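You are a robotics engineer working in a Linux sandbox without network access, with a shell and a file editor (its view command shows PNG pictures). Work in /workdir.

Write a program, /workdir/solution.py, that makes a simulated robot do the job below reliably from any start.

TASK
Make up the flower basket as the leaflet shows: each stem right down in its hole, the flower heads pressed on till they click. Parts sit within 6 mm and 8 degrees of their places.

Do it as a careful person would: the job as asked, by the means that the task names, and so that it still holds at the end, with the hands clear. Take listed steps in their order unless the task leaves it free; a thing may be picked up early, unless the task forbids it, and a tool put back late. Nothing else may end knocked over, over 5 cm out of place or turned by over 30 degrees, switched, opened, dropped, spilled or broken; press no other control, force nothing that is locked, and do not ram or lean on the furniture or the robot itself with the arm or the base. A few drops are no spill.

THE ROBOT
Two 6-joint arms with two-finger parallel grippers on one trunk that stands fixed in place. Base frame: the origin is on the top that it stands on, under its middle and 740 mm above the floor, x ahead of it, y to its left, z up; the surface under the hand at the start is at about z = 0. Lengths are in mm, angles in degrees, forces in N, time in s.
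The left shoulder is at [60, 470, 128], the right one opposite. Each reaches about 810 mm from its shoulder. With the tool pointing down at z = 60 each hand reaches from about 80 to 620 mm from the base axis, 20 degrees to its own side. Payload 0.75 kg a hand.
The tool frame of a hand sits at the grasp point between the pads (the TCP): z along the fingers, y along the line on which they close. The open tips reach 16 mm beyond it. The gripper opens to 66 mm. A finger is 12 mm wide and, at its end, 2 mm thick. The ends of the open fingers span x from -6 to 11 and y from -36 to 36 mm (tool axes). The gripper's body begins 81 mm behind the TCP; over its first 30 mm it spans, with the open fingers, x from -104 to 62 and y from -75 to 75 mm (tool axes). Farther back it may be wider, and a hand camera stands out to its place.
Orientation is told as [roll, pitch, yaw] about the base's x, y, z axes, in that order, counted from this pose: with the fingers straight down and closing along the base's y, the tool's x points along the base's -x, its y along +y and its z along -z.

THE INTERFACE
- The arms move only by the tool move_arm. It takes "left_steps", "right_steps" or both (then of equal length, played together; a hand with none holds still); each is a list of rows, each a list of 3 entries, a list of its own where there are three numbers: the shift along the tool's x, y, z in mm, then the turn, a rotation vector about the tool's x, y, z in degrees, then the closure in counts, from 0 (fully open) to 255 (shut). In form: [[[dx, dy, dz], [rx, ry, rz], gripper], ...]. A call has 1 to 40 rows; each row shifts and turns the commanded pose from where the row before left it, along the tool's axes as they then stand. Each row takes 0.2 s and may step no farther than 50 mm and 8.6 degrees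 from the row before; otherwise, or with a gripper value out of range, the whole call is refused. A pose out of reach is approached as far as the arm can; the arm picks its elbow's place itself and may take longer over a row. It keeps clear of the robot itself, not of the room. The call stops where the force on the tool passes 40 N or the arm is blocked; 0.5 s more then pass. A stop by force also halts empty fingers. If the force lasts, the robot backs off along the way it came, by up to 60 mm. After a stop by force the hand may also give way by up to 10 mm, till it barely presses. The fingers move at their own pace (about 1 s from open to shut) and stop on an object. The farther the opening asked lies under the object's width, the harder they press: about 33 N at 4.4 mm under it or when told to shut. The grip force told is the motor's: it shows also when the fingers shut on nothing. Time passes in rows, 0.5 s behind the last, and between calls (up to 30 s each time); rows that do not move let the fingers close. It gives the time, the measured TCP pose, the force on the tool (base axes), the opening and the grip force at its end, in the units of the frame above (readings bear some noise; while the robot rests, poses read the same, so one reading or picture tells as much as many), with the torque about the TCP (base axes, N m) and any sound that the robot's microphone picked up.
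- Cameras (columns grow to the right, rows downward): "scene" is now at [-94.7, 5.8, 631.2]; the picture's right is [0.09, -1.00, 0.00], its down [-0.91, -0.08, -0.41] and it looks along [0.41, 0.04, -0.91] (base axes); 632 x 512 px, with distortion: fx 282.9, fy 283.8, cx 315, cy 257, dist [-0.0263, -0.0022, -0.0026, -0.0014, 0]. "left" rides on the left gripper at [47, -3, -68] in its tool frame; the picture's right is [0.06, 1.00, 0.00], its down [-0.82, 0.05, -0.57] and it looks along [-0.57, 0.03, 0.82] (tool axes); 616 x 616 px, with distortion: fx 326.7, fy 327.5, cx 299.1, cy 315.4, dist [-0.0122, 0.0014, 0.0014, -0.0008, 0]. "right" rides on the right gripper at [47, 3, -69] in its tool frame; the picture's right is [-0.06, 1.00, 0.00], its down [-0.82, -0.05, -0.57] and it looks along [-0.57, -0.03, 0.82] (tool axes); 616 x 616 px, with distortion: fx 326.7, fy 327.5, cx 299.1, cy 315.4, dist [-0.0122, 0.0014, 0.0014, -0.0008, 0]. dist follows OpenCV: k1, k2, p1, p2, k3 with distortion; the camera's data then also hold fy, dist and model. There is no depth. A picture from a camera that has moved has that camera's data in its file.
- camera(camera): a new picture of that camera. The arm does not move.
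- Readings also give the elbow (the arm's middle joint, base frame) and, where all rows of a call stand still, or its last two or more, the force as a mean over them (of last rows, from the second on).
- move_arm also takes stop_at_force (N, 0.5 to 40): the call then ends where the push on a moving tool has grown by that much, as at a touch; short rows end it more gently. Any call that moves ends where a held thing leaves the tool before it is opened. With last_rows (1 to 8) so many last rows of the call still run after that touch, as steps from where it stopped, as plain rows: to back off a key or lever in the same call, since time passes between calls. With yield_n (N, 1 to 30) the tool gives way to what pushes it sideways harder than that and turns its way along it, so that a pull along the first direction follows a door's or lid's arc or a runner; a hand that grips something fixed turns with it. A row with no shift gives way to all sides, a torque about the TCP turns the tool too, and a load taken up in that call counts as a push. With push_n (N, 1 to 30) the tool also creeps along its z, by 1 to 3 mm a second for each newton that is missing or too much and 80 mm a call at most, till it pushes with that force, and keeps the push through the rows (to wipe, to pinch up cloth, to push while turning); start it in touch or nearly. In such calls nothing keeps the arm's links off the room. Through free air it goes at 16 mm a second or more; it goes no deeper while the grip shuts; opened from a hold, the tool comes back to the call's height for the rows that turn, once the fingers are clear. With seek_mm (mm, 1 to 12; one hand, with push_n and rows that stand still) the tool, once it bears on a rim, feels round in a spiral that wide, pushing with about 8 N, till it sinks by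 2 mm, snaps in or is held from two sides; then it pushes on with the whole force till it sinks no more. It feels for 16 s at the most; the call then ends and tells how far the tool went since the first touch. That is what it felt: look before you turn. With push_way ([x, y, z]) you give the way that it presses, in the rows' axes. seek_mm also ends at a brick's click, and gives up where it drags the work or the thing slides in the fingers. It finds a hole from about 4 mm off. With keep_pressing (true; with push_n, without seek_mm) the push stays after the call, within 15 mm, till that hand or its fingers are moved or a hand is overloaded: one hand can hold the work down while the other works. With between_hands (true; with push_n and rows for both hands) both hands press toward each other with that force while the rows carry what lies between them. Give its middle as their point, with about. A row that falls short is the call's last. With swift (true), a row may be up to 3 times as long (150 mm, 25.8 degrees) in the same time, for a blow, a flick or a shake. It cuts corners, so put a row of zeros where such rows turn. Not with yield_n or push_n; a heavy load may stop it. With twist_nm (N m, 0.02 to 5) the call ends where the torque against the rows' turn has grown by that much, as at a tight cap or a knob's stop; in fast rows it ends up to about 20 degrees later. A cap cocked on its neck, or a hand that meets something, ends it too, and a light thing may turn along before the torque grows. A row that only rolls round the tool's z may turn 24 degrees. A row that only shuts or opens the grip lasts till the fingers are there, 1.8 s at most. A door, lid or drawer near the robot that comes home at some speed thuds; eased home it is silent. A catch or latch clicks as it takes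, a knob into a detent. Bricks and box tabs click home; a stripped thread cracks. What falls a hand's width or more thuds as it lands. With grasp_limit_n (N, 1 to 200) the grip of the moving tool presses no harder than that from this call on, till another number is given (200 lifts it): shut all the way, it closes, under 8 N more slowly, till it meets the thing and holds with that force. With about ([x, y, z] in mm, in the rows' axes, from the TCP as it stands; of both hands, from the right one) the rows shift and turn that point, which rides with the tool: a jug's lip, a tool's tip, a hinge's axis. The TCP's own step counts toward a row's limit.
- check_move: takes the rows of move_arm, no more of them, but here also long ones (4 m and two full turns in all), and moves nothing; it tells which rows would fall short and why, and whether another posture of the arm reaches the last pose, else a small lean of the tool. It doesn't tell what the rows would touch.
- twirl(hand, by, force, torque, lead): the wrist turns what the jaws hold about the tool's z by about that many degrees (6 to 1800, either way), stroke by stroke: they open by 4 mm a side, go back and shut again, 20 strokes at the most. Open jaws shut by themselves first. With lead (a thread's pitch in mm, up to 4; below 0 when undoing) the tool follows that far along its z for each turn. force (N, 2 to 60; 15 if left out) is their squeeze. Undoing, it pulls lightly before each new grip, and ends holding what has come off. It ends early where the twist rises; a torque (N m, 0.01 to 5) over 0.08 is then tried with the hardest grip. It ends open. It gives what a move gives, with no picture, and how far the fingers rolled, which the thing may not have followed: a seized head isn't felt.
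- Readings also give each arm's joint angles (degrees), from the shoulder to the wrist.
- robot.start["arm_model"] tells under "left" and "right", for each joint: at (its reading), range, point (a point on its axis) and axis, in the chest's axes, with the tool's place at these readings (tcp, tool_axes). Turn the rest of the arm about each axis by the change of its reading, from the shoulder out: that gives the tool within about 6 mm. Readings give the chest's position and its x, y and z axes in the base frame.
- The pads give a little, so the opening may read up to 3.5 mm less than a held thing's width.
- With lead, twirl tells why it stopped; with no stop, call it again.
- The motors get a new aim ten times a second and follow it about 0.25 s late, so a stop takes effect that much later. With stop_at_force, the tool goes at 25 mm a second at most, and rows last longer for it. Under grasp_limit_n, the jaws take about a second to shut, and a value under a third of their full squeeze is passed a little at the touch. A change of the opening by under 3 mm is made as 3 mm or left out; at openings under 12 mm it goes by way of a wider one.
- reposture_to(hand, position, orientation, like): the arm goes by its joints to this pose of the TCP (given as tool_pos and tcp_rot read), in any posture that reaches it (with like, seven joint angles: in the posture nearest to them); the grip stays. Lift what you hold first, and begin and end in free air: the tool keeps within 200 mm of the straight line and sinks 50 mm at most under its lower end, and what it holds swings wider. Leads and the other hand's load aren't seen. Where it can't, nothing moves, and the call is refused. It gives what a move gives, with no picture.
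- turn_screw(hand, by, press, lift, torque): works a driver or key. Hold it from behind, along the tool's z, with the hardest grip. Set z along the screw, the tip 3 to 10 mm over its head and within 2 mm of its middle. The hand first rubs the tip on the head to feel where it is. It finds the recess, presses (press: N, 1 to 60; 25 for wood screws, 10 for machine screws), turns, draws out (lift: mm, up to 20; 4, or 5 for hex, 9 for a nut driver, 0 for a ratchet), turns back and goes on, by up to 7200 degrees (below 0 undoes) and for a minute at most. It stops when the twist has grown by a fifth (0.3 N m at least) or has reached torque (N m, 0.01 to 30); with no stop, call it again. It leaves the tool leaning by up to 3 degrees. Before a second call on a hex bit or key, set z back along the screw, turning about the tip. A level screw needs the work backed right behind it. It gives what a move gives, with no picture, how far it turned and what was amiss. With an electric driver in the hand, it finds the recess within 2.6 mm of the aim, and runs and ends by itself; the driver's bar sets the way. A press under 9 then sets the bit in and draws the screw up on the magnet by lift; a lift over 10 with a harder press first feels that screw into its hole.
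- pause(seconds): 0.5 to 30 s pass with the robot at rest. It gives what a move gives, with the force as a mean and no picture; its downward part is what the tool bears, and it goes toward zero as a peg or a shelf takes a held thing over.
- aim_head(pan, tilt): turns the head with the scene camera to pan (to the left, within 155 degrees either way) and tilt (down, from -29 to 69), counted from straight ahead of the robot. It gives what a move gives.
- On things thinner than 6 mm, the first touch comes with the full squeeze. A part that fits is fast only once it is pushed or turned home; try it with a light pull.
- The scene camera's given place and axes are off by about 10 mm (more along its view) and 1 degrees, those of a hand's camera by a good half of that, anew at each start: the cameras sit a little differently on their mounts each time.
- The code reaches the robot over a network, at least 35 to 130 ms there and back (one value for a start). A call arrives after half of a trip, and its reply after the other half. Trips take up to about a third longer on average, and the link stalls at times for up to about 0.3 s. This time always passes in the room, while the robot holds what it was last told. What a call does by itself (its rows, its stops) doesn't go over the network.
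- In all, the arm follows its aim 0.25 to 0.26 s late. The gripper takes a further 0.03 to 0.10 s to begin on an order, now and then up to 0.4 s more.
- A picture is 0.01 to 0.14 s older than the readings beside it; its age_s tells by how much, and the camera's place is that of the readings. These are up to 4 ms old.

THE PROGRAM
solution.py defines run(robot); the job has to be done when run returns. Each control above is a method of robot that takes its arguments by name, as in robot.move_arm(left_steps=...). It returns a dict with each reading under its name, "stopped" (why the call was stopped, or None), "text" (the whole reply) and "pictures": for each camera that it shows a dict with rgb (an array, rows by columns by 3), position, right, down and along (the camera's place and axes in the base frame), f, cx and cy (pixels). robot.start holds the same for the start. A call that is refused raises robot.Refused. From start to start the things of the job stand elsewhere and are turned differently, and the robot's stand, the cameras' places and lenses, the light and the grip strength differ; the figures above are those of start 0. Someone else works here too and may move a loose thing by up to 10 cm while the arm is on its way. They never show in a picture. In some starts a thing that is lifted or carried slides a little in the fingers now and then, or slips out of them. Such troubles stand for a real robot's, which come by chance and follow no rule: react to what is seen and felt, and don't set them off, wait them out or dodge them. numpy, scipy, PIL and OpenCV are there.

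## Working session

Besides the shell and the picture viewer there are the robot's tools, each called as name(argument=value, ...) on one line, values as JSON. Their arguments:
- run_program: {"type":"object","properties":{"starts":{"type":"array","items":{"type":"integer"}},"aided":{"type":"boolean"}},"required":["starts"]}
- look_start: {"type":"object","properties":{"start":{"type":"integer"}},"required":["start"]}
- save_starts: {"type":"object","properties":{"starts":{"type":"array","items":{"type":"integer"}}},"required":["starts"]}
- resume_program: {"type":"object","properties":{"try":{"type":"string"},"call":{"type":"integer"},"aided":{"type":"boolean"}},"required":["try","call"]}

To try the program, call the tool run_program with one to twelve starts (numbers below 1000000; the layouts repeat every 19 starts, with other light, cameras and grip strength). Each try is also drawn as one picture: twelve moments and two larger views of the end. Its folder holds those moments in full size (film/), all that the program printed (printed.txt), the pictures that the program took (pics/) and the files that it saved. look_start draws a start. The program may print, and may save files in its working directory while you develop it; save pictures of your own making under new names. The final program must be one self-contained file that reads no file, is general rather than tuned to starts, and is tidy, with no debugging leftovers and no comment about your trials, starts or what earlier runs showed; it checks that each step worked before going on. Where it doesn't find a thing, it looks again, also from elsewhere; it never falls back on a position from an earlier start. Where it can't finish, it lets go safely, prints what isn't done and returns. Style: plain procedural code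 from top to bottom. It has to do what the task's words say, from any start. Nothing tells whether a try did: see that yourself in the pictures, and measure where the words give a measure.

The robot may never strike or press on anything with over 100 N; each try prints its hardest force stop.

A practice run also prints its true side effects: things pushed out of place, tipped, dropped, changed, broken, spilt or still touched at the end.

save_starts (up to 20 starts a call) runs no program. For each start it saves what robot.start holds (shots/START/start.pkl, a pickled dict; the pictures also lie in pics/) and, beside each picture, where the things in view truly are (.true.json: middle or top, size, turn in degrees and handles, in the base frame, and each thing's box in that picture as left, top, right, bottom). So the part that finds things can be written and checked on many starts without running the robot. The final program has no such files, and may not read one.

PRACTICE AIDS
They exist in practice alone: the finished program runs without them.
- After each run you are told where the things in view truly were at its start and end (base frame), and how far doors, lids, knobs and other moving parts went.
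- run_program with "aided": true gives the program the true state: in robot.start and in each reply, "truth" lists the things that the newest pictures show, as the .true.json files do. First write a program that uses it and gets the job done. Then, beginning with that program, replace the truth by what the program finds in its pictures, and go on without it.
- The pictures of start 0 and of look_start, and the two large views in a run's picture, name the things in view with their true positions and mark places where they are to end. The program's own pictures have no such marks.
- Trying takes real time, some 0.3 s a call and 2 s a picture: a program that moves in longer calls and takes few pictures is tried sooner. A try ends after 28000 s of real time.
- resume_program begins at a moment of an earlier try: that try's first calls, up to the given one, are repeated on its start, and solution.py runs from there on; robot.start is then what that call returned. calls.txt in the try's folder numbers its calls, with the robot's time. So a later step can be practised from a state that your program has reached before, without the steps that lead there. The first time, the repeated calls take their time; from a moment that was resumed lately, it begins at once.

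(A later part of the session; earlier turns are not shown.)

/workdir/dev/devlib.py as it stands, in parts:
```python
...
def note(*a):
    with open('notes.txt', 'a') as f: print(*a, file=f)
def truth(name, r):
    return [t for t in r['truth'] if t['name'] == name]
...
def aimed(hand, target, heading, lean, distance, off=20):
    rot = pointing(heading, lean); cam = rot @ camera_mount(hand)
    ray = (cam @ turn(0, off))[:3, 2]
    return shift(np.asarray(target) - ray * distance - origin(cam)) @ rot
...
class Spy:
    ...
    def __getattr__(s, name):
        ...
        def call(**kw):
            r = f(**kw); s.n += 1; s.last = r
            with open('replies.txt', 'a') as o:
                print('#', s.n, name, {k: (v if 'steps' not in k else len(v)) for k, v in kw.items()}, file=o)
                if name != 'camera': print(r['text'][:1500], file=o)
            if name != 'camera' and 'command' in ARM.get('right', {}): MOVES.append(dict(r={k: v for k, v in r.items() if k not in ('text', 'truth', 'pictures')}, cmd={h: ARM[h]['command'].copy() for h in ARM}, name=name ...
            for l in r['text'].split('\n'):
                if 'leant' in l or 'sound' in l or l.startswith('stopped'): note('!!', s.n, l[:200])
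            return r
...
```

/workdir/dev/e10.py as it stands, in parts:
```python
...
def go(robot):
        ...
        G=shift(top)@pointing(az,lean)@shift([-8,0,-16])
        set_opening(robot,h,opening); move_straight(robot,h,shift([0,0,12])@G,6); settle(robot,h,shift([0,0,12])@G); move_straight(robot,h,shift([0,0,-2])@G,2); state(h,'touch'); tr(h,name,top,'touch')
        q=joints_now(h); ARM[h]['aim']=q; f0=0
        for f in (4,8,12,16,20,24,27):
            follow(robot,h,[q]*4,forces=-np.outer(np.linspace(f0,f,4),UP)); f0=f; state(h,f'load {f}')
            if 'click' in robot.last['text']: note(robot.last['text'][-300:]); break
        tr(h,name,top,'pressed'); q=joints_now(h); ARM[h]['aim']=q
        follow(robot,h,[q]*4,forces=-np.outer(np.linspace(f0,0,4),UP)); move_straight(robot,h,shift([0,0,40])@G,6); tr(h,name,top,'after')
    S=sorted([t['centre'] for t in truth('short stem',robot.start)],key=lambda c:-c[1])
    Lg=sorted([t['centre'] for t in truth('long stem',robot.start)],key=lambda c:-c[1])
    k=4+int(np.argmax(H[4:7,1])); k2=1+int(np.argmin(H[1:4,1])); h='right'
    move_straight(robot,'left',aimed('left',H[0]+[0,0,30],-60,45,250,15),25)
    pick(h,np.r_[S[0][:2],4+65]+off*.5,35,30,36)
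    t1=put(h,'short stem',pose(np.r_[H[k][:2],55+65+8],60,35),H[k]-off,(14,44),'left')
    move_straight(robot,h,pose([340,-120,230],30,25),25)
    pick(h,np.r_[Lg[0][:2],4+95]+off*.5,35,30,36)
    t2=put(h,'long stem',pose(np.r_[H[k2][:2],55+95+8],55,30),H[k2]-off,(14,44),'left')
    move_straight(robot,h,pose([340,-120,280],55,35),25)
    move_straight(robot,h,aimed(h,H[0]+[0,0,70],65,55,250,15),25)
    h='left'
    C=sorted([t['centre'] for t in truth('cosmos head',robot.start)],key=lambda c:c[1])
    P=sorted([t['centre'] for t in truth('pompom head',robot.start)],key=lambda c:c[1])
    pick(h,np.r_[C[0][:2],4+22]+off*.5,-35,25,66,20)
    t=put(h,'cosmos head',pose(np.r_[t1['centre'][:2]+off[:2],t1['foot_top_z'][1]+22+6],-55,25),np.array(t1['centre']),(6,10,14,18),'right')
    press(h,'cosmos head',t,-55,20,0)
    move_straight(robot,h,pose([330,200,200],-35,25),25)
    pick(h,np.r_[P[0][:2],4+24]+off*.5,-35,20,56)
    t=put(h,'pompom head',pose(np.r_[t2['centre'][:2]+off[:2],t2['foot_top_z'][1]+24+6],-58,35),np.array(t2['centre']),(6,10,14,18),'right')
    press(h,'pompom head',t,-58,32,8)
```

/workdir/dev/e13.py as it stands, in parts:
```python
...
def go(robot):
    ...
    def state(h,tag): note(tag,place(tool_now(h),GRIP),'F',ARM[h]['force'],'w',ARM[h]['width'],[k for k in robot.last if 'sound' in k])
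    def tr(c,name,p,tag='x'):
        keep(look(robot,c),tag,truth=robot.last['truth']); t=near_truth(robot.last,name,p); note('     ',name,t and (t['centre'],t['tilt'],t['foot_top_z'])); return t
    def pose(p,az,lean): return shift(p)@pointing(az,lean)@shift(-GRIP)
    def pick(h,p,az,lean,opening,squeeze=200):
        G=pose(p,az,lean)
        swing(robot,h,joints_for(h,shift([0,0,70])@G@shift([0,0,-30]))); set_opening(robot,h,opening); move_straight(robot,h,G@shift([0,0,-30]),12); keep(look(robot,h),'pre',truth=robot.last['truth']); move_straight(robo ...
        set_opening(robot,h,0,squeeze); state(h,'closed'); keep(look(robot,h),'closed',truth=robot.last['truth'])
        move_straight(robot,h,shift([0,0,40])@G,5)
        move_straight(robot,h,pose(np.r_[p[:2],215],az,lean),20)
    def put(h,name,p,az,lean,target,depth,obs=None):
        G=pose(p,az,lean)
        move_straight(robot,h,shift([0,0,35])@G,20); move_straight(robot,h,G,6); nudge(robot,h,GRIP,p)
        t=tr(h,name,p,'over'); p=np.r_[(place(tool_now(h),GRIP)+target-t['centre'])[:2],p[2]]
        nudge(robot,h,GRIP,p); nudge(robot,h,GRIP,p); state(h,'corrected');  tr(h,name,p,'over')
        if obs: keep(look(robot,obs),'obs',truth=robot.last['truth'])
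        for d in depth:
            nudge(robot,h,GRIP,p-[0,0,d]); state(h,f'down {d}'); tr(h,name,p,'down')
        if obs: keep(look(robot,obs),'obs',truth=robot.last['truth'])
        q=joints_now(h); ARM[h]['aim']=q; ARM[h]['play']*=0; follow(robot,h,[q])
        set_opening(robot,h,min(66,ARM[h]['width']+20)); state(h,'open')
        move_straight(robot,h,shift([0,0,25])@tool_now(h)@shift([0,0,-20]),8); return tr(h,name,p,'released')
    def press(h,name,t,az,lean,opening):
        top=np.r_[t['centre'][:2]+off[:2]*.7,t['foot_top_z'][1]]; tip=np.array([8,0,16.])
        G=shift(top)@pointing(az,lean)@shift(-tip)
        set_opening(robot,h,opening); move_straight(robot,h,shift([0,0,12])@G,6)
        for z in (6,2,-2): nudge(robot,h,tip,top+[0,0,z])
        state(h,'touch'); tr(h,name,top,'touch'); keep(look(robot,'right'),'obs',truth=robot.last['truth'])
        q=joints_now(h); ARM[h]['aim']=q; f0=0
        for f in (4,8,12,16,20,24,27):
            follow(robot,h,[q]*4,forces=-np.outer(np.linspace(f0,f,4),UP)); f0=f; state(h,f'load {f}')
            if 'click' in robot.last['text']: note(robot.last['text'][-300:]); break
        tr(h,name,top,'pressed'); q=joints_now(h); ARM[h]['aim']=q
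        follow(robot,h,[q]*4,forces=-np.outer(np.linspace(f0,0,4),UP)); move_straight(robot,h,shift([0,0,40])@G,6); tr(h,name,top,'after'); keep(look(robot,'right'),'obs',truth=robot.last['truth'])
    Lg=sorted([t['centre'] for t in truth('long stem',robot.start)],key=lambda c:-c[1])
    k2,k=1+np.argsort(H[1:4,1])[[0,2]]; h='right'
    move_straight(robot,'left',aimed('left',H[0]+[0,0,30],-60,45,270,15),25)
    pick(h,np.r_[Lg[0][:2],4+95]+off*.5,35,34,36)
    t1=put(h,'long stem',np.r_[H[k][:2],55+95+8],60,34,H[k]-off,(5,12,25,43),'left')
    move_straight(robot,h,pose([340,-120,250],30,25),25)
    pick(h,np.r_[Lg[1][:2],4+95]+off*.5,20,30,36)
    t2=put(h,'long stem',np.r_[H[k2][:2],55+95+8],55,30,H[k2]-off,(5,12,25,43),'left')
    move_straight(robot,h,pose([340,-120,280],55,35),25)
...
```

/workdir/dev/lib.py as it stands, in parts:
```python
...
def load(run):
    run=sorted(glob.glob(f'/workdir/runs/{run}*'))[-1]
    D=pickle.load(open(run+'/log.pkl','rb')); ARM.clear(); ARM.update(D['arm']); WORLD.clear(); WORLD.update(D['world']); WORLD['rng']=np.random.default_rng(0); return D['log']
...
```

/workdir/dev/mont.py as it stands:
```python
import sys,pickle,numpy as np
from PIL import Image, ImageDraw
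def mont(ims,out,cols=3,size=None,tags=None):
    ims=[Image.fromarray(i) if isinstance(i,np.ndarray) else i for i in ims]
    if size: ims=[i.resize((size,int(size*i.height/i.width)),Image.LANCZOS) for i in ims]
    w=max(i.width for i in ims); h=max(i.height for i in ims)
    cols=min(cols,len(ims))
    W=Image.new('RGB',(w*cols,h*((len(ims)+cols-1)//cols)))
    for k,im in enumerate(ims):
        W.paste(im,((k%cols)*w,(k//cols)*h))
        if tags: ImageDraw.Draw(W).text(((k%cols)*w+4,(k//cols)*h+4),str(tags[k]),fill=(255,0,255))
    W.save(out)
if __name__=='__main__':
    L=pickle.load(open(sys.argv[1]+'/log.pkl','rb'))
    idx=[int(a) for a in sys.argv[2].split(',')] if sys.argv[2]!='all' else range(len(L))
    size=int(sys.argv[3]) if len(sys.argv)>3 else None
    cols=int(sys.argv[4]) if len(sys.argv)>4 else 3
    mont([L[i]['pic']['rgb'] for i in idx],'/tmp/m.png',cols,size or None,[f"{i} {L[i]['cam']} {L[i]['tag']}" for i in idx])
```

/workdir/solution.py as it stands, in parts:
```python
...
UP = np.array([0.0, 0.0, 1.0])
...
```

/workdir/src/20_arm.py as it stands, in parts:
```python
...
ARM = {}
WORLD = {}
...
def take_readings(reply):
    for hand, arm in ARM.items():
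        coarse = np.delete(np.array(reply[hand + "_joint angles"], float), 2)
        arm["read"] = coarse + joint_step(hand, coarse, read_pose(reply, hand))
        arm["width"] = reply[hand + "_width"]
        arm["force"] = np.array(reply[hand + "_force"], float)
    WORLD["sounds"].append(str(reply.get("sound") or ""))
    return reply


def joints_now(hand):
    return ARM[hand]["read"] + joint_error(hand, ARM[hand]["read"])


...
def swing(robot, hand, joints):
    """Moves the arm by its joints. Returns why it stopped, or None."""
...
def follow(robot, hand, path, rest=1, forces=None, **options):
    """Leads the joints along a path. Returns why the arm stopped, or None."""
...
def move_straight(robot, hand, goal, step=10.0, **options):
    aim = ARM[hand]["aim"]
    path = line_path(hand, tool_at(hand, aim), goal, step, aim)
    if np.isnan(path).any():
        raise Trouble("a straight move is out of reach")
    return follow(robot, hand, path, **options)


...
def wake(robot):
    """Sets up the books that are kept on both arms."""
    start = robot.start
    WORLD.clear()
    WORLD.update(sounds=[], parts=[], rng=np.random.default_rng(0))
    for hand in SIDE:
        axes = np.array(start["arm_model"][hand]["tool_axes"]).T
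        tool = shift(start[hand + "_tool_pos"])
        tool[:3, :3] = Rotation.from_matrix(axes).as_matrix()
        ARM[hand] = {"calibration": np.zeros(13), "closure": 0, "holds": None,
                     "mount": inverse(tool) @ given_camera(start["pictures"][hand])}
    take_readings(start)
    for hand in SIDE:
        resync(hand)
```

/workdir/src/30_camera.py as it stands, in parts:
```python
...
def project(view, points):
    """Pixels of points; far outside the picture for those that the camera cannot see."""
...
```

run_program(starts=[21], aided=true)

```text
start 21: the program ran to its end; ended at 233 s after 199 calls; force stops 0; side effects: none; picture: runs/016_start21/film.png
truly, at the start (base frame, mm): foam-filled basket middle [314.0, 40.0, 31.0], turned -90.0 degrees; short stem middle [262.0, -125.0, 44.0], turned -85.0 degrees; long stem middle [320.0, -119.0, 59.0], turned -85.0 degrees; leaf sprig middle [277.0, -289.0, 48.0], turned -85.0 degrees; short stem middle [267.0, -179.0, 44.0], turned -85.0 degrees; long stem middle [325.0, -174.0, 59.0], turned -85.0 degrees; leaf sprig middle [335.0, -283.0, 48.0], turned -85.0 degrees; short stem middle [272.0, -234.0, 44.0], turned -85.0 degrees; long stem middle [330.0, -229.0, 59.0], turned -85.0 degrees; leaf sprig middle [388.0, -223.0, 48.0], turned -85.0 degrees; lily middle [381.0, -169.0, 89.0], turned -85.0 degrees; cosmos head middle [267.0, 332.0, 17.0], turned -86.0 degrees; pompom head middle [341.0, 337.0, 24.0], turned -86.0 degrees; cosmos head middle [272.0, 262.0, 17.0], turned -86.0 degrees; pompom head middle [346.0, 268.0, 24.0], turned -86.0 degrees; cosmos head middle [278.0, 192.0, 17.0], turned -86.0 degrees
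truly, at the end (base frame, mm): foam-filled basket middle [314.0, 40.0, 31.0], turned -90.0 degrees; short stem middle [262.0, -125.0, 44.0], turned -85.0 degrees; long stem middle [298.0, 70.0, 77.0], turned -58.0 degrees; leaf sprig middle [277.0, -289.0, 48.0], turned -85.0 degrees; short stem middle [267.0, -179.0, 44.0], turned -85.0 degrees; long stem middle [298.0, 10.0, 77.0], turned -49.0 degrees; short stem middle [272.0, -234.0, 44.0], turned -85.0 degrees; long stem middle [330.0, -229.0, 59.0], turned -85.0 degrees; lily middle [381.0, -169.0, 89.0], turned -85.0 degrees; cosmos head middle [267.0, 332.0, 17.0], turned -86.0 degrees; pompom head middle [341.0, 337.0, 24.0], turned -86.0 degrees; cosmos head middle [272.0, 262.0, 17.0], turned -86.0 degrees; pompom head middle [301.0, 10.0, 144.0], turned -108.0 degrees; cosmos head middle [300.0, 70.0, 136.0], turned -111.0 degrees; pompom head middle [352.0, 198.0, 24.0], turned -86.0 degrees; stem block middle [327.0, -201.0, 17.0], turned -85.0 degrees
```

```bash
cd /workdir && cat runs/016_start21/notes.txt | cut -c1-130 | grep -v -E '^(right_|left_|chest|head pan)' | sed -n '4,200p'
```

```text
at grasp [ 320.43 -119.21  101.46] F [ 2.2  5.5 -3.2] w 36.0 []
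closed [ 320.29 -119.63  101.45] F [ 1.  -1.   0.5] w 10.8 []
      long stem ([296.0, 69.0, 113.0], 1, [59.0, 168.0])
corrected [296.8   69.94 155.59] F [-0.8 -2.9  1.8] w 10.8 []
      long stem ([295.0, 71.0, 112.0], 1, [57.0, 167.0])
down 5 [296.78  70.1  152.77] F [1.  3.5 4.1] w 10.8 []
      long stem ([295.0, 71.0, 109.0], 1, [54.0, 164.0])
down 12 [297.26  69.96 148.06] F [1.  1.4 4.4] w 10.8 []
      long stem ([296.0, 70.0, 104.0], 0, [50.0, 159.0])
down 25 [297.97  69.05 134.08] F [0.3 1.8 4.5] w 10.8 []
      long stem ([296.0, 69.0, 90.0], 1, [36.0, 145.0])
down 43 [299.15  72.45 120.03] F [-0.1  4.1  8.8] w 10.8 []
      long stem ([297.0, 71.0, 77.0], 2, [22.0, 131.0])
open [299.    72.57 120.21] F [-0.4  0.5 -1. ] w 30.7 []
      long stem ([297.0, 71.0, 77.0], 2, [22.0, 131.0])
at grasp [ 325.02 -175.87   97.83] F [-1.1 -1.   2.3] w 35.6 []
closed [ 325.34 -175.86   97.83] F [-0.1  0.4  3.8] w 10.5 []
      long stem ([297.0, 6.0, 118.0], 1, [63.0, 172.0])
corrected [298.09  10.19 157.82] F [ -4.1 -10.4  -2.9] w 10.5 []
      long stem ([297.0, 10.0, 118.0], 1, [64.0, 173.0])
down 5 [297.95  10.87 151.88] F [0.6 0.8 2.9] w 10.5 []
      long stem ([297.0, 11.0, 112.0], 0, [58.0, 167.0])
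down 12 [298.49   9.87 145.27] F [0.4 1.2 4.8] w 10.5 []
      long stem ([297.0, 10.0, 106.0], 0, [51.0, 160.0])
down 25 [298.22  10.4  133.45] F [0.8 1.3 4.1] w 10.5 []
      long stem ([297.0, 10.0, 94.0], 1, [39.0, 149.0])
down 43 [298.43  10.21 115.79] F [1.2 3.9 6.8] w 10.5 []
      long stem ([297.0, 10.0, 77.0], 1, [22.0, 131.0])
open [298.2   10.33 115.88] F [ 1.6  3.1 -0.5] w 30.7 []
      long stem ([297.0, 10.0, 77.0], 1, [22.0, 131.0])
at grasp [346.15 267.06  27.34] F [-6.8  2.7  1.7] w 56.1 []
closed [346.66 267.06  27.24] F [-5.2  4.8 -1.2] w 22.6 []
      pompom head ([300.0, 9.0, 157.0], 0, [137.0, 177.0])
corrected [296.69   9.93 161.02] F [ 1.  -0.4 -7.2] w 30.1 []
      pompom head ([297.0, 9.0, 158.0], 0, [138.0, 178.0])
down 4 [295.97   9.72 157.74] F [ 1.2 -2.9  3.4] w 30.1 []
      pompom head ([297.0, 10.0, 154.0], 0, [134.0, 174.0])
down 8 [295.87  10.95 154.04] F [ 0.2 -2.7  4.6] w 30.1 []
      pompom head ([297.0, 11.0, 151.0], 0, [131.0, 170.0])
down 11 [295.96  10.65 151.15] F [-0.2 -1.   4.8] w 30.1 []
      pompom head ([297.0, 10.0, 148.0], 0, [128.0, 167.0])
down 14 [296.26  10.34 148.38] F [ 0.6 -2.   5.3] w 30.1 []
      pompom head ([297.0, 10.0, 145.0], 0, [125.0, 165.0])
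open [295.74  10.76 148.36] F [ 1.3 -1.9 -0.6] w 50.2 []
      pompom head ([296.0, 10.0, 145.0], 0, [125.0, 165.0])
touch [297.29   6.93 173.57] F [ 0.9 -4.5  8.2] w 7.1 []
      pompom head ([297.0, 9.0, 145.0], 0, [125.0, 164.0])
load 4 [297.49   6.11 172.89] F [ 1.2 -1.8  9.3] w 7.4 []
load 8 [298.32   6.08 172.03] F [ 3.2 -5.5 13.7] w 7.1 []
load 12 [299.23   6.99 172.02] F [-0.8  3.2 13.8] w 7.1 []
load 16 [299.33   6.79 171.92] F [ 2.  -1.7 20.2] w 7.1 []
load 20 [299.54   6.68 171.83] F [ 0.5  0.3 24. ] w 7.1 []
load 24 [300.05   6.37 171.84] F [ 0.3 -1.8 28.7] w 7.1 []
load 27 [301.47   7.47 171.43] F [-2.8  7.4 27.4] w 7.1 []
      pompom head ([301.0, 10.0, 143.0], 2, [122.0, 164.0])
      pompom head ([300.0, 11.0, 144.0], 2, [123.0, 164.0])
at grasp [278.66 189.9   26.01] F [-4.3  5.9  0.8] w 66.0 []
closed [279.85 189.56  26.41] F [-4.9  6.6  2.4] w 36.6 []
      cosmos head ([296.0, 72.0, 148.0], 1, [135.0, 161.0])
corrected [300.02  67.   161.49] F [ 1.5 -0.7 -5.6] w 34.1 []
      cosmos head ([298.0, 70.0, 151.0], 1, [138.0, 164.0])
down 4 [296.73  67.36 155.57] F [ 0.6 -1.8  4.4] w 34.1 []
      cosmos head ([295.0, 70.0, 145.0], 1, [132.0, 158.0])
down 8 [298.8   66.79 153.35] F [ 2.3 -4.9  7.3] w 34.1 []
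      cosmos head ([297.0, 70.0, 143.0], 1, [130.0, 156.0])
down 11 [300.24  67.17 153.16] F [ 2.6 -4.7 11.6] w 34.1 []
      cosmos head ([299.0, 70.0, 143.0], 1, [130.0, 156.0])
down 14 [300.94  64.46 152.74] F [ 2.4 -5.3 16.6] w 34.1 []
      cosmos head ([299.0, 68.0, 143.0], 3, [129.0, 157.0])
open [301.47  65.37 152.94] F [ 0.5 -0.6 -0.9] w 54.2 []
      cosmos head ([296.0, 70.0, 137.0], 0, [124.0, 149.0])
touch [298.24  66.4  156.07] F [ 1.5 -3.5  7.7] w 0.0 []
      cosmos head ([296.0, 70.0, 135.0], 0, [123.0, 148.0])
load 4 [298.96  67.1  154.48] F [ 1.2 -2.8  7.4] w 0.0 []
load 8 [299.76  67.   152.87] F [ 1.5 -1.  10.7] w 0.0 []
load 12 [299.85  67.53 151.56] F [ 1.1 -0.8 14.4] w 0.0 []
load 16 [300.77  67.75 151.15] F [ 0.1  1.1 17.3] w 0.0 []
load 20 [301.19  68.05 150.95] F [-0.3  2.9 18.9] w 0.0 []
load 24 [301.29  68.05 150.75] F [ 0.4  0.9 24.7] w 0.0 []
load 27 [301.19  67.94 150.96] F [ 0.9  1.  27.5] w 0.0 []
      cosmos head ([300.0, 70.0, 133.0], 3, [119.0, 146.0])
      cosmos head ([300.0, 70.0, 136.0], 2, [123.0, 150.0])
```

```bash
cd /workdir; grep -v -E '^(left_|right_|time_s|chest|head pan|#|left joints|right joints)' runs/016_start21/replies.txt | cut -c1-250 | sort | uniq -c | sort -rn | head; grep -i -n -E 'click|sound|heard|micro' runs/016_start21/replies.txt runs/016_start21/printed.txt runs/016_start21/calls.txt | head;  python3 -c "
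exec(open('dev/lib.py').read())
L=load('016')
I=[i for i,e in enumerate(L) if e['tag']=='obs'][4:]
ims=[]
for i in I:
    v=L[i]['view']; p=project(v,np.array([298,10 if i<I[4] else 70,135.])).astype(int); ims.append(v['rgb'][max(p[1]-70,0):p[1]+70,p[0]-70:p[0]+70][::-1,::-1])
mont(ims,'/tmp/m.png',4,400,I)"
```

```text
      1 heard: snap
runs/016_start21/replies.txt:2029:heard: snap
```

View /tmp/m.png

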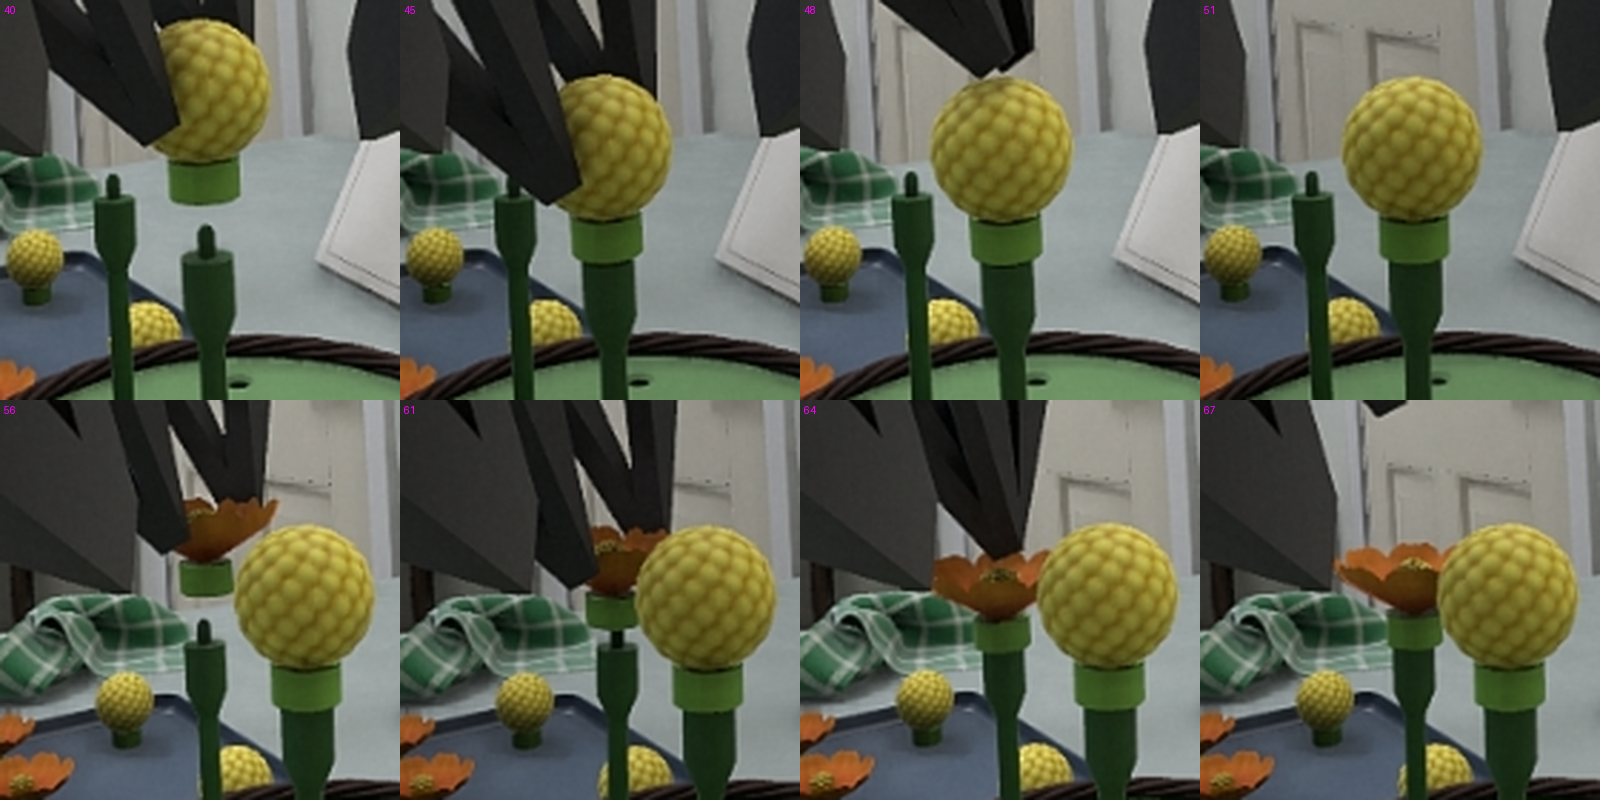

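```bash
cd /workdir && awk 'NR<=2029 && /^#/{l=$0} NR==2029{print l}' runs/016_start21/replies.txt; sed -n 2005,2032p runs/016_start21/replies.txt | cut -c1-120 | grep -E '#|left_tool_pos|left_force|heard|time'; python3 - <<'EOF'
import pickle
D=pickle.load(open('/workdir/runs/016_start21/log.pkl','rb'))
for i,m in enumerate(D['moves']):
    r=m['r']
    if 145<r['time_s']<172 or r.get('heard'): print(i,r['time_s'],r['left_tool_pos'],r['left_force'],r['left_width'],r.get('heard'))
print(D['moves'][-1]['r'].keys())
EOF
```

```text
# 137 move_arm {'left_steps': 5}
# 135 camera {'camera': 'left'}
# 136 camera {'camera': 'right'}
# 137 move_arm {'left_steps': 5}
time_s: 159.4
left_tool_pos: [299.5, 14.1, 181.4]
left_force: [1.2, -1.8, 9.3]
heard: snap
# 138 move_arm {'left_steps': 5}
time_s: 161.0
left_tool_pos: [300.3, 14.1, 180.5]
78 146.2 [298.4, 17.9, 157.2] [0.6, -2.0, 5.3] 30.1 None
79 147.5 [298.3, 18.4, 157.1] [-0.7, 0.5, -1.1] 30.1 None
80 148.5 [297.9, 18.3, 157.2] [1.3, -1.9, -0.6] 50.2 None
81 150.5 [292.2, 26.8, 197.6] [1.1, -0.3, -5.9] 50.2 None
82 152.1 [291.2, 26.8, 199.4] [0.7, 1.2, -5.6] 7.1 None
83 153.7 [297.7, 14.9, 197.7] [-1.1, 1.8, 2.0] 7.1 None
84 155.3 [298.3, 17.3, 185.9] [0.1, -1.0, 3.9] 7.1 None
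85 156.3 [298.7, 17.0, 184.3] [0.7, -1.3, 5.1] 7.1 None
86 157.5 [299.3, 14.9, 182.1] [0.9, -4.5, 8.2] 7.1 None
87 159.4 [299.5, 14.1, 181.4] [1.2, -1.8, 9.3] 7.4 snap
88 161.0 [300.3, 14.1, 180.5] [3.2, -5.5, 13.7] 7.1 None
89 162.6 [301.2, 15.0, 180.5] [-0.8, 3.2, 13.8] 7.1 None
90 164.2 [301.3, 14.8, 180.4] [2.0, -1.7, 20.2] 7.1 None
91 165.9 [301.5, 14.7, 180.3] [0.5, 0.3, 24.0] 7.1 None
92 167.5 [302.0, 14.4, 180.3] [0.3, -1.8, 28.7] 7.1 None
93 169.2 [303.4, 15.5, 179.9] [-2.8, 7.4, 27.4] 7.1 None
94 170.9 [304.8, 14.6, 180.4] [0.5, 0.7, 5.4] 7.4 None
dict_keys(['stopped', 'time_s', 'left_tool_pos', 'left_tcp_rot', 'left_force', 'left_wrist_torque', 'left_width', 'left_finger_force', 'left_joint angles', 'left_elbow', 'right_tool_pos', 'right_tcp_rot', 'right_force', 'right_wrist_torque', 'right_width', 'right_finger_force', 'right_joint angles', 'right_elbow', "left joints allow a turn about the tool's z of", 'chest position', 'chest axes', 'head pan, tilt'])
```

```bash
cd /workdir && grep -c heard runs/*/replies.txt; grep -h heard runs/*/replies.txt | sort | uniq -c; sed -i "s/if 'leant' in l or 'sound' in l/if 'leant' in l or 'heard' in l/" dev/devlib.py; sed -i 's/WORLD\["sounds"\].append(str(reply.get("sound") or ""))/WORLD["snaps"] += "snap" in str(reply.get("heard"))/; s/WORLD.update(sounds=\[\], /WORLD.update(snaps=0, /' src/20_arm.py
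python3 - <<'EOF'
s=open('/workdir/dev/e13.py').read()
a=s.index("    Lg=sorted")
s=s[:a].replace("if 'click' in robot.last['text']: note(robot.last['text'][-300:]); break","if 'snap' in robot.last['text']: break").replace("""        q=joints_now(h); ARM[h]['aim']=q; ARM[h]['play']*=0; follow(robot,h,[q])
""","""        q=joints_now(h); ARM[h]['aim']=q; f0=0; n=WORLD['snaps']
        for f in (3,6,9,12):
            follow(robot,h,[q]*3,forces=-np.outer(np.linspace(f0,f,3),UP)); f0=f; state(h,f'held load {f}')
            if WORLD['snaps']>n: break
        tr(h,name,p,'down')
        q=joints_now(h); ARM[h]['aim']=q; ARM[h]['play']*=0; follow(robot,h,[q])
""")+'''    S=sorted([t['centre'] for t in truth('short stem',robot.start)],key=lambda c:-c[1])
    k2,k=4+np.argsort(H[4:7,1])[[0,2]]; h='right'
    move_straight(robot,'left',aimed('left',H[0]+[0,0,30],-60,45,270,15),25)
    pick(h,np.r_[S[0][:2],4+65]+off*.5,35,34,36)
    t1=put(h,'short stem',np.r_[H[k][:2],55+65+8],60,34,H[k]-off,(5,12,41))
    move_straight(robot,h,pose([340,-120,250],30,25),25)
    pick(h,np.r_[S[1][:2],4+65]+off*.5,20,30,36)
    t2=put(h,'short stem',np.r_[H[k2][:2],55+65+8],55,30,H[k2]-off,(5,12,41))
    move_straight(robot,h,pose([340,-120,280],55,35),25)
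    move_straight(robot,h,aimed(h,H[0]+[0,0,70],65,55,250,15),25)
    h='left'
    C=sorted([t['centre'] for t in truth('cosmos head',robot.start)],key=lambda c:c[1])
    for c,ts,sq in ((C[0],t2,200),(C[1],t1,20)):
        pick(h,np.r_[c[:2],4+22]+off*.5,-35,30,66,sq); n=WORLD['snaps']
        t=put(h,'cosmos head',np.r_[ts['centre'][:2]+off[:2],ts['foot_top_z'][1]+22+8],-55,30,np.array(ts['centre']),(4,8,11,14),'right')
        if WORLD['snaps']==n: press(h,'cosmos head',t,-55,25,0)
        move_straight(robot,h,pose([330,150,240],-35,25),25)
'''
open('/workdir/dev/e14.py','w').write(s)
EOF
cat src/[1-4]*.py dev/devlib.py dev/e14.py > solution.py
```

```text
runs/009_start8/replies.txt:0
runs/010_start8/replies.txt:0
runs/011_start8/replies.txt:0
runs/012_start8/replies.txt:0
runs/013_start8/replies.txt:0
runs/014_start21/replies.txt:0
runs/015_start21/replies.txt:0
runs/016_start21/replies.txt:1
      1 heard: snap
```

run_program(starts=[27], aided=true)

```text
start 27: the program ran to its end; ended at 272 s after 212 calls; force stops 0; side effects: none; picture: runs/017_start27/film.png
truly, at the start (base frame, mm): foam-filled basket middle [334.0, 5.0, 31.0], turned -161.0 degrees; short stem middle [273.0, -136.0, 44.0], turned -91.0 degrees; long stem middle [331.0, -136.0, 59.0], turned -91.0 degrees; leaf sprig middle [271.0, -301.0, 48.0], turned -91.0 degrees; short stem middle [272.0, -191.0, 44.0], turned -91.0 degrees; long stem middle [330.0, -191.0, 59.0], turned -91.0 degrees; leaf sprig middle [329.0, -301.0, 48.0], turned -91.0 degrees; short stem middle [271.0, -246.0, 44.0], turned -91.0 degrees; long stem middle [329.0, -246.0, 59.0], turned -91.0 degrees; leaf sprig middle [387.0, -247.0, 48.0], turned -91.0 degrees; lily middle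 [387.0, -192.0, 89.0], turned -91.0 degrees; cosmos head middle [264.0, 318.0, 17.0], turned -82.0 degrees; pompom head middle [337.0, 329.0, 24.0], turned -82.0 degrees; cosmos head middle [274.0, 249.0, 17.0], turned -82.0 degrees; pompom head middle [347.0, 260.0, 24.0], turned -82.0 degrees; cosmos head middle [284.0, 180.0, 17.0], turned -82.0 degrees
truly, at the end (base frame, mm): foam-filled basket middle [274.0, 46.0, 31.0], turned -161.0 degrees; short stem middle [390.0, 100.0, 5.0], turned 114.0 degrees; long stem middle [331.0, -136.0, 59.0], turned -91.0 degrees; leaf sprig middle [271.0, -301.0, 48.0], turned -91.0 degrees; short stem middle [308.0, -25.0, 5.0], turned 130.0 degrees; long stem middle [330.0, -191.0, 59.0], turned -91.0 degrees; leaf sprig middle [329.0, -301.0, 48.0], turned -91.0 degrees; long stem middle [330.0, -246.0, 59.0], turned -91.0 degrees; leaf sprig middle [388.0, -247.0, 48.0], turned -91.0 degrees; lily middle [387.0, -193.0, 89.0], turned -91.0 degrees; cosmos head middle [264.0, 318.0, 17.0], turned -82.0 degrees; pompom head middle [337.0, 329.0, 24.0], turned -82.0 degrees; cosmos head middle [386.0, 112.0, 13.0], turned -95.0 degrees; pompom head middle [347.0, 260.0, 24.0], turned -82.0 degrees; cosmos head middle [320.0, -49.0, 13.0], turned -97.0 degrees; pompom head middle [358.0, 191.0, 24.0], turned -82.0 degrees
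```

```bash
cd /workdir && cat runs/017_start27/notes.txt | cut -c1-130 | sed -n '4,200p'
```

```text
at grasp [ 275.99 -135.8    69.62] F [-3.3 -6.4  0. ] w 36.0 []
closed [ 277.   -135.47   70.03] F [-1.7 -5.3  0.6] w 10.5 []
      short stem ([314.0, 58.0, 100.0], 1, [60.0, 139.0])
corrected [322.42  58.12 129.77] F [ 0.7  2.6 -5.4] w 10.5 []
      short stem ([317.0, 59.0, 102.0], 1, [63.0, 142.0])
down 5 [321.26  56.66 125.24] F [-0.7  0.8  3.9] w 10.5 []
      short stem ([316.0, 57.0, 97.0], 1, [58.0, 137.0])
down 12 [322.55  58.99 122.51] F [-0.2 -1.   6.8] w 10.5 []
      short stem ([317.0, 59.0, 95.0], 1, [55.0, 134.0])
down 41 [326.2   65.55 120.99] F [ 2.1  2.4 24.3] w 10.5 []
      short stem ([319.0, 63.0, 94.0], 7, [54.0, 135.0])
held load 3 [326.29  65.3  121.01] F [-0.7 -3.2  5.3] w 10.5 []
held load 6 [326.2   65.3  121.01] F [-1.3 -4.2  6.4] w 10.5 []
held load 9 [326.2   65.3  121.02] F [ 0.9 -1.1 12.7] w 10.5 []
held load 12 [325.83  65.96 120.91] F [-2.4 -6.1 13.1] w 10.5 []
      short stem ([319.0, 63.0, 94.0], 7, [54.0, 135.0])
!! 63 heard: thud
open [325.83  65.02 120.68] F [-1.3 -3.4 -2.1] w 30.4 []
      short stem ([388.0, 103.0, 5.0], 87, [-5.0, 15.0])
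at grasp [ 274.11 -190.62   67.57] F [-0.8  0.3  2.5] w 35.6 []
closed [ 274.62 -190.6    67.57] F [-0.8  1.7  4.2] w 10.5 []
      short stem ([298.0, -38.0, 102.0], 1, [62.0, 141.0])
corrected [303.4  -36.48 129.58] F [ 2.2  1.9 -5.3] w 10.5 []
      short stem ([299.0, -35.0, 105.0], 0, [65.0, 144.0])
down 5 [302.33 -37.88 122.96] F [0.9 0.6 3.6] w 10.5 []
      short stem ([298.0, -37.0, 98.0], 1, [58.0, 137.0])
down 12 [302.57 -37.58 116.87] F [-0.3  0.9  3.4] w 10.5 []
      short stem ([298.0, -37.0, 92.0], 1, [52.0, 131.0])
down 41 [301.48 -38.16  85.76] F [0.3 0.4 3.6] w 10.5 []
      short stem ([297.0, -38.0, 61.0], 1, [21.0, 101.0])
held load 3 [299.6  -41.71  80.42] F [-2.  -4.3  1.2] w 10.5 []
held load 6 [298.62 -43.54  74.48] F [-2.7 -3.8 -0.5] w 10.5 []
held load 9 [298.6  -43.03  72.08] F [0.  0.4 3.3] w 10.5 []
held load 12 [297.64 -44.69  67.64] F [-0.5 -0.8  2.4] w 10.5 []
      short stem ([293.0, -45.0, 43.0], 3, [3.0, 82.0])
open [299.14 -45.7   67.54] F [-0.6 -0.3  0.1] w 30.7 []
      short stem ([320.0, -52.0, 5.0], 87, [-6.0, 16.0])
at grasp [286.76 179.64  25.69] F [-3.8  6.4 -0.3] w 66.0 []
closed [287.28 179.51  25.91] F [-1.6  2.9  3. ] w 33.2 []
      cosmos head ([322.0, -51.0, 36.0], 1, [23.0, 49.0])
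corrected [324.62 -51.45  46.31] F [ 0.4  0.3 -6.3] w 33.2 []
      cosmos head ([321.0, -52.0, 38.0], 1, [25.0, 50.0])
down 4 [323.32 -51.99  45.36] F [ 0.1 -2.2  3.8] w 33.2 []
      cosmos head ([320.0, -52.0, 36.0], 0, [24.0, 49.0])
down 8 [323.89 -52.66  40.66] F [ 1.6 -4.4  5. ] w 33.2 []
      cosmos head ([321.0, -53.0, 32.0], 0, [19.0, 45.0])
down 11 [324.27 -53.15  39.29] F [ 0.7 -0.4  8.2] w 33.2 []
      cosmos head ([321.0, -54.0, 30.0], 1, [17.0, 43.0])
down 14 [324.83 -54.87  37.73] F [ 1.5 -1.6 11.6] w 33.2 []
      cosmos head ([322.0, -55.0, 29.0], 1, [16.0, 42.0])
held load 3 [324.57 -54.93  37.02] F [0.5 0.6 4.6] w 33.2 []
held load 6 [324.11 -54.5   36.12] F [ 1.7 -2.6  7.2] w 33.2 []
held load 9 [324.32 -54.91  35.83] F [0.2 0.5 9.9] w 33.2 []
held load 12 [324.45 -54.9   35.44] F [-0.5  0.7 13.7] w 33.2 []
      cosmos head ([321.0, -55.0, 26.0], 2, [13.0, 40.0])
open [324.45 -55.11  35.25] F [-1.1  2.2 -0.9] w 53.3 []
      cosmos head ([321.0, -58.0, 14.0], 49, [-17.0, 45.0])
touch [326.21 -59.37  52.35] F [ 0.2 -1.5  4.2] w 0.0 []
      cosmos head ([321.0, -58.0, 14.0], 49, [-17.0, 45.0])
load 4 [324.51 -56.03  42.83] F [-3.6  8.   0.7] w 0.0 []
load 8 [324.61 -56.    39.12] F [-0.3 -1.5  2.8] w 0.0 []
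load 12 [323.69 -54.15  35.58] F [ 1.3 -2.7  6. ] w 0.0 []
load 16 [323.17 -52.2   32.85] F [ 0.6 -1.9 10.5] w 0.0 []
load 20 [323.67 -52.49  31.85] F [-3.9  9.4 14.8] w 0.0 []
load 24 [323.87 -52.27  31.32] F [-2.2  6.4 17.5] w 0.0 []
load 27 [323.99 -52.17  31.32] F [ 0.7 -2.3 21.9] w 0.0 []
      cosmos head ([320.0, -51.0, 11.0], 14, [-8.0, 31.0])
      cosmos head ([320.0, -49.0, 13.0], 0, [0.0, 25.0])
at grasp [277.4  249.49  25.48] F [-5.2  4.8  1.6] w 66.0 []
closed [278.38 248.04  26.16] F [-2.6  3.8  0.4] w 35.0 []
      cosmos head ([389.0, 103.0, 35.0], 0, [22.0, 47.0])
corrected [391.15 103.18  44.01] F [ 1.7 -1.2 -5.1] w 34.7 []
      cosmos head ([387.0, 104.0, 34.0], 0, [22.0, 47.0])
down 4 [390.37 102.08  44.42] F [ 1.  -0.3  4.3] w 34.7 []
      cosmos head ([387.0, 103.0, 34.0], 0, [22.0, 47.0])
down 8 [392.14 102.21  35.83] F [ 1.1 -1.1  3.3] w 34.7 []
      cosmos head ([388.0, 102.0, 26.0], 0, [14.0, 39.0])
down 11 [392.19 103.04  33.83] F [ 1.8 -1.1  4.2] w 34.7 []
      cosmos head ([388.0, 103.0, 24.0], 0, [11.0, 37.0])
down 14 [392.22 103.68  31.23] F [ 0.9 -1.1  4.4] w 34.7 []
      cosmos head ([388.0, 104.0, 21.0], 0, [9.0, 34.0])
held load 3 [392.05 103.69  30.74] F [-2.   1.8  6.6] w 34.7 []
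held load 6 [392.16 103.68  30.75] F [-0.4  1.6  8.7] w 34.7 []
held load 9 [392.22 103.78  30.34] F [-3.1  3.7 11.6] w 34.7 []
held load 12 [392.66 103.69  30.15] F [-3.2  1.8 13.8] w 34.7 []
      cosmos head ([389.0, 105.0, 20.0], 3, [6.0, 34.0])
open [394.16 105.22  29.13] F [-0.4  0.6 -1.1] w 54.6 []
      cosmos head ([383.0, 115.0, 13.0], 0, [0.0, 25.0])
touch [388.81 112.8   33.24] F [ 1.4 -0.6  5.4] w 0.0 []
      cosmos head ([385.0, 113.0, 12.0], 0, [-1.0, 24.0])
load 4 [388.82 112.71  32.24] F [ 0.8 -1.1  6.2] w 0.0 []
load 8 [388.73 113.53  30.53] F [ 1.7 -2.4 10. ] w 0.0 []
load 12 [388.43 113.94  29.53] F [ 0.9 -0.7 14.3] w 0.0 []
load 16 [388.23 114.24  29.12] F [-0.7  0.5 16.1] w 0.0 []
load 20 [388.04 114.55  28.52] F [ 2.  -2.5 21.1] w 0.0 []
load 24 [387.94 114.65  28.22] F [ 1.1 -0.3 26.7] w 0.0 []
load 27 [387.94 114.75  28.12] F [ 3.1 -1.7 30.7] w 0.0 []
      cosmos head ([386.0, 113.0, 9.0], 0, [-3.0, 22.0])
      cosmos head ([386.0, 112.0, 13.0], 0, [0.0, 25.0])
```

```bash
cd /workdir
python3 - <<'EOF'
import pickle,glob,json,numpy as np
seen={}
for f in glob.glob('/workdir/runs/01[5-7]*/log.pkl'):
    for e in pickle.load(open(f,'rb'))['log']:
        for t in e.get('truth',[]): seen.setdefault(t['name'],t)
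for f in glob.glob('/workdir/shots/*/pics/*.true.json'):
    for t in json.load(open(f))['things']:
        seen.setdefault(t['name'],t)
for k,t in seen.items(): print(k,{a:b for a,b in t.items() if a not in('box','name')})
for s in range(19):
    T={(t['name'],tuple(t['centre'])):t for f in glob.glob(f'/workdir/shots/{s}/pics/*.true.json') for t in json.load(open(f))['things']}.values()
    print(s,[(t['name'][:4],[int(c) for c in t['centre']],t['tilt'],int(t['yaw'])) for t in T if t['tilt']>5 or t['name'] in('stem block','bloom tray')])
EOF
python3 -c "
import pickle,sys; sys.path.insert(0,'dev'); from mont import mont
mont([pickle.load(open(f'shots/{s}/start.pkl','rb'))['pictures']['scene']['rgb'][40:440] for s in (1,3,4,5,6,9,11,12,14,16,17,18)],'/tmp/m.png',4,480,[1,3,4,5,6,9,11,12,14,16,17,18])"
```

```text
foam-filled basket {'centre': [314.0, 40.0, 31.0], 'size': [160.0, 158.0, 62.0], 'yaw': -90.0, 'tilt': 0, 'foot_top_z': [0.0, 62.0]}
short stem {'centre': [262.0, -125.0, 44.0], 'size': [12.0, 12.0, 79.0], 'yaw': -85.0, 'tilt': 0, 'foot_top_z': [4.0, 83.0]}
long stem {'centre': [320.0, -119.0, 59.0], 'size': [12.0, 12.0, 109.0], 'yaw': -85.0, 'tilt': 0, 'foot_top_z': [4.0, 113.0]}
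leaf sprig {'centre': [277.0, -289.0, 48.0], 'size': [30.0, 29.0, 88.0], 'yaw': -85.0, 'tilt': 0, 'foot_top_z': [4.0, 92.0]}
lily {'centre': [381.0, -169.0, 89.0], 'size': [44.0, 44.0, 170.0], 'yaw': -85.0, 'tilt': 1, 'foot_top_z': [4.0, 174.0]}
cosmos head {'centre': [267.0, 332.0, 17.0], 'size': [46.0, 46.0, 25.0], 'yaw': -86.0, 'tilt': 0, 'foot_top_z': [4.0, 29.0]}
pompom head {'centre': [341.0, 337.0, 24.0], 'size': [32.0, 32.0, 40.0], 'yaw': -86.0, 'tilt': 0, 'foot_top_z': [4.0, 44.0]}
0 [('leaf', [453, -177, 10], 80, -153)]
1 [('leaf', [320, -361, 50], 94, 75), ('lily', [341, -193, 12], 84, 67)]
2 []
3 [('leaf', [436, -298, 10], 80, 140), ('leaf', [306, -312, 50], 94, 173)]
4 [('leaf', [248, -291, 50], 94, -62), ('leaf', [419, -327, 10], 80, 158), ('lily', [396, -28, 12], 84, 142)]
5 [('leaf', [514, -125, 10], 80, -143)]
6 [('leaf', [355, -517, 10], 80, -109), ('leaf', [555, -232, 11], 83, 128), ('lily', [446, -194, 12], 84, -162)]
7 [('leaf', [379, -291, 50], 94, 61)]
8 []
9 [('leaf', [436, -195, 10], 80, -149)]
10 [('leaf', [345, -336, 10], 80, -48)]
11 [('leaf', [431, -404, 10], 80, 154)]
12 [('leaf', [481, -236, 10], 80, -102)]
13 [('leaf', [364, -310, 50], 94, -42)]
14 [('leaf', [250, -297, 44], 79, 77), ('leaf', [352, -318, 50], 94, -40), ('leaf', [438, -74, 10], 80, -31), ('lily', [425, -155, 12], 84, -168)]
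15 [('leaf', [299, -328, 50], 94, 148), ('leaf', [434, -319, 10], 80, -46)]
16 [('leaf', [200, -390, 50], 94, -119), ('leaf', [332, -395, 44], 79, -13), ('leaf', [350, -179, 10], 80, 44)]
17 [('leaf', [195, -300, 10], 80, 35), ('leaf', [472, -236, 44], 180, 131)]
18 [('leaf', [380, -21, 44], 180, -81), ('leaf', [283, -317, 44], 79, -8), ('leaf', [350, -266, 10], 80, -176)]
```

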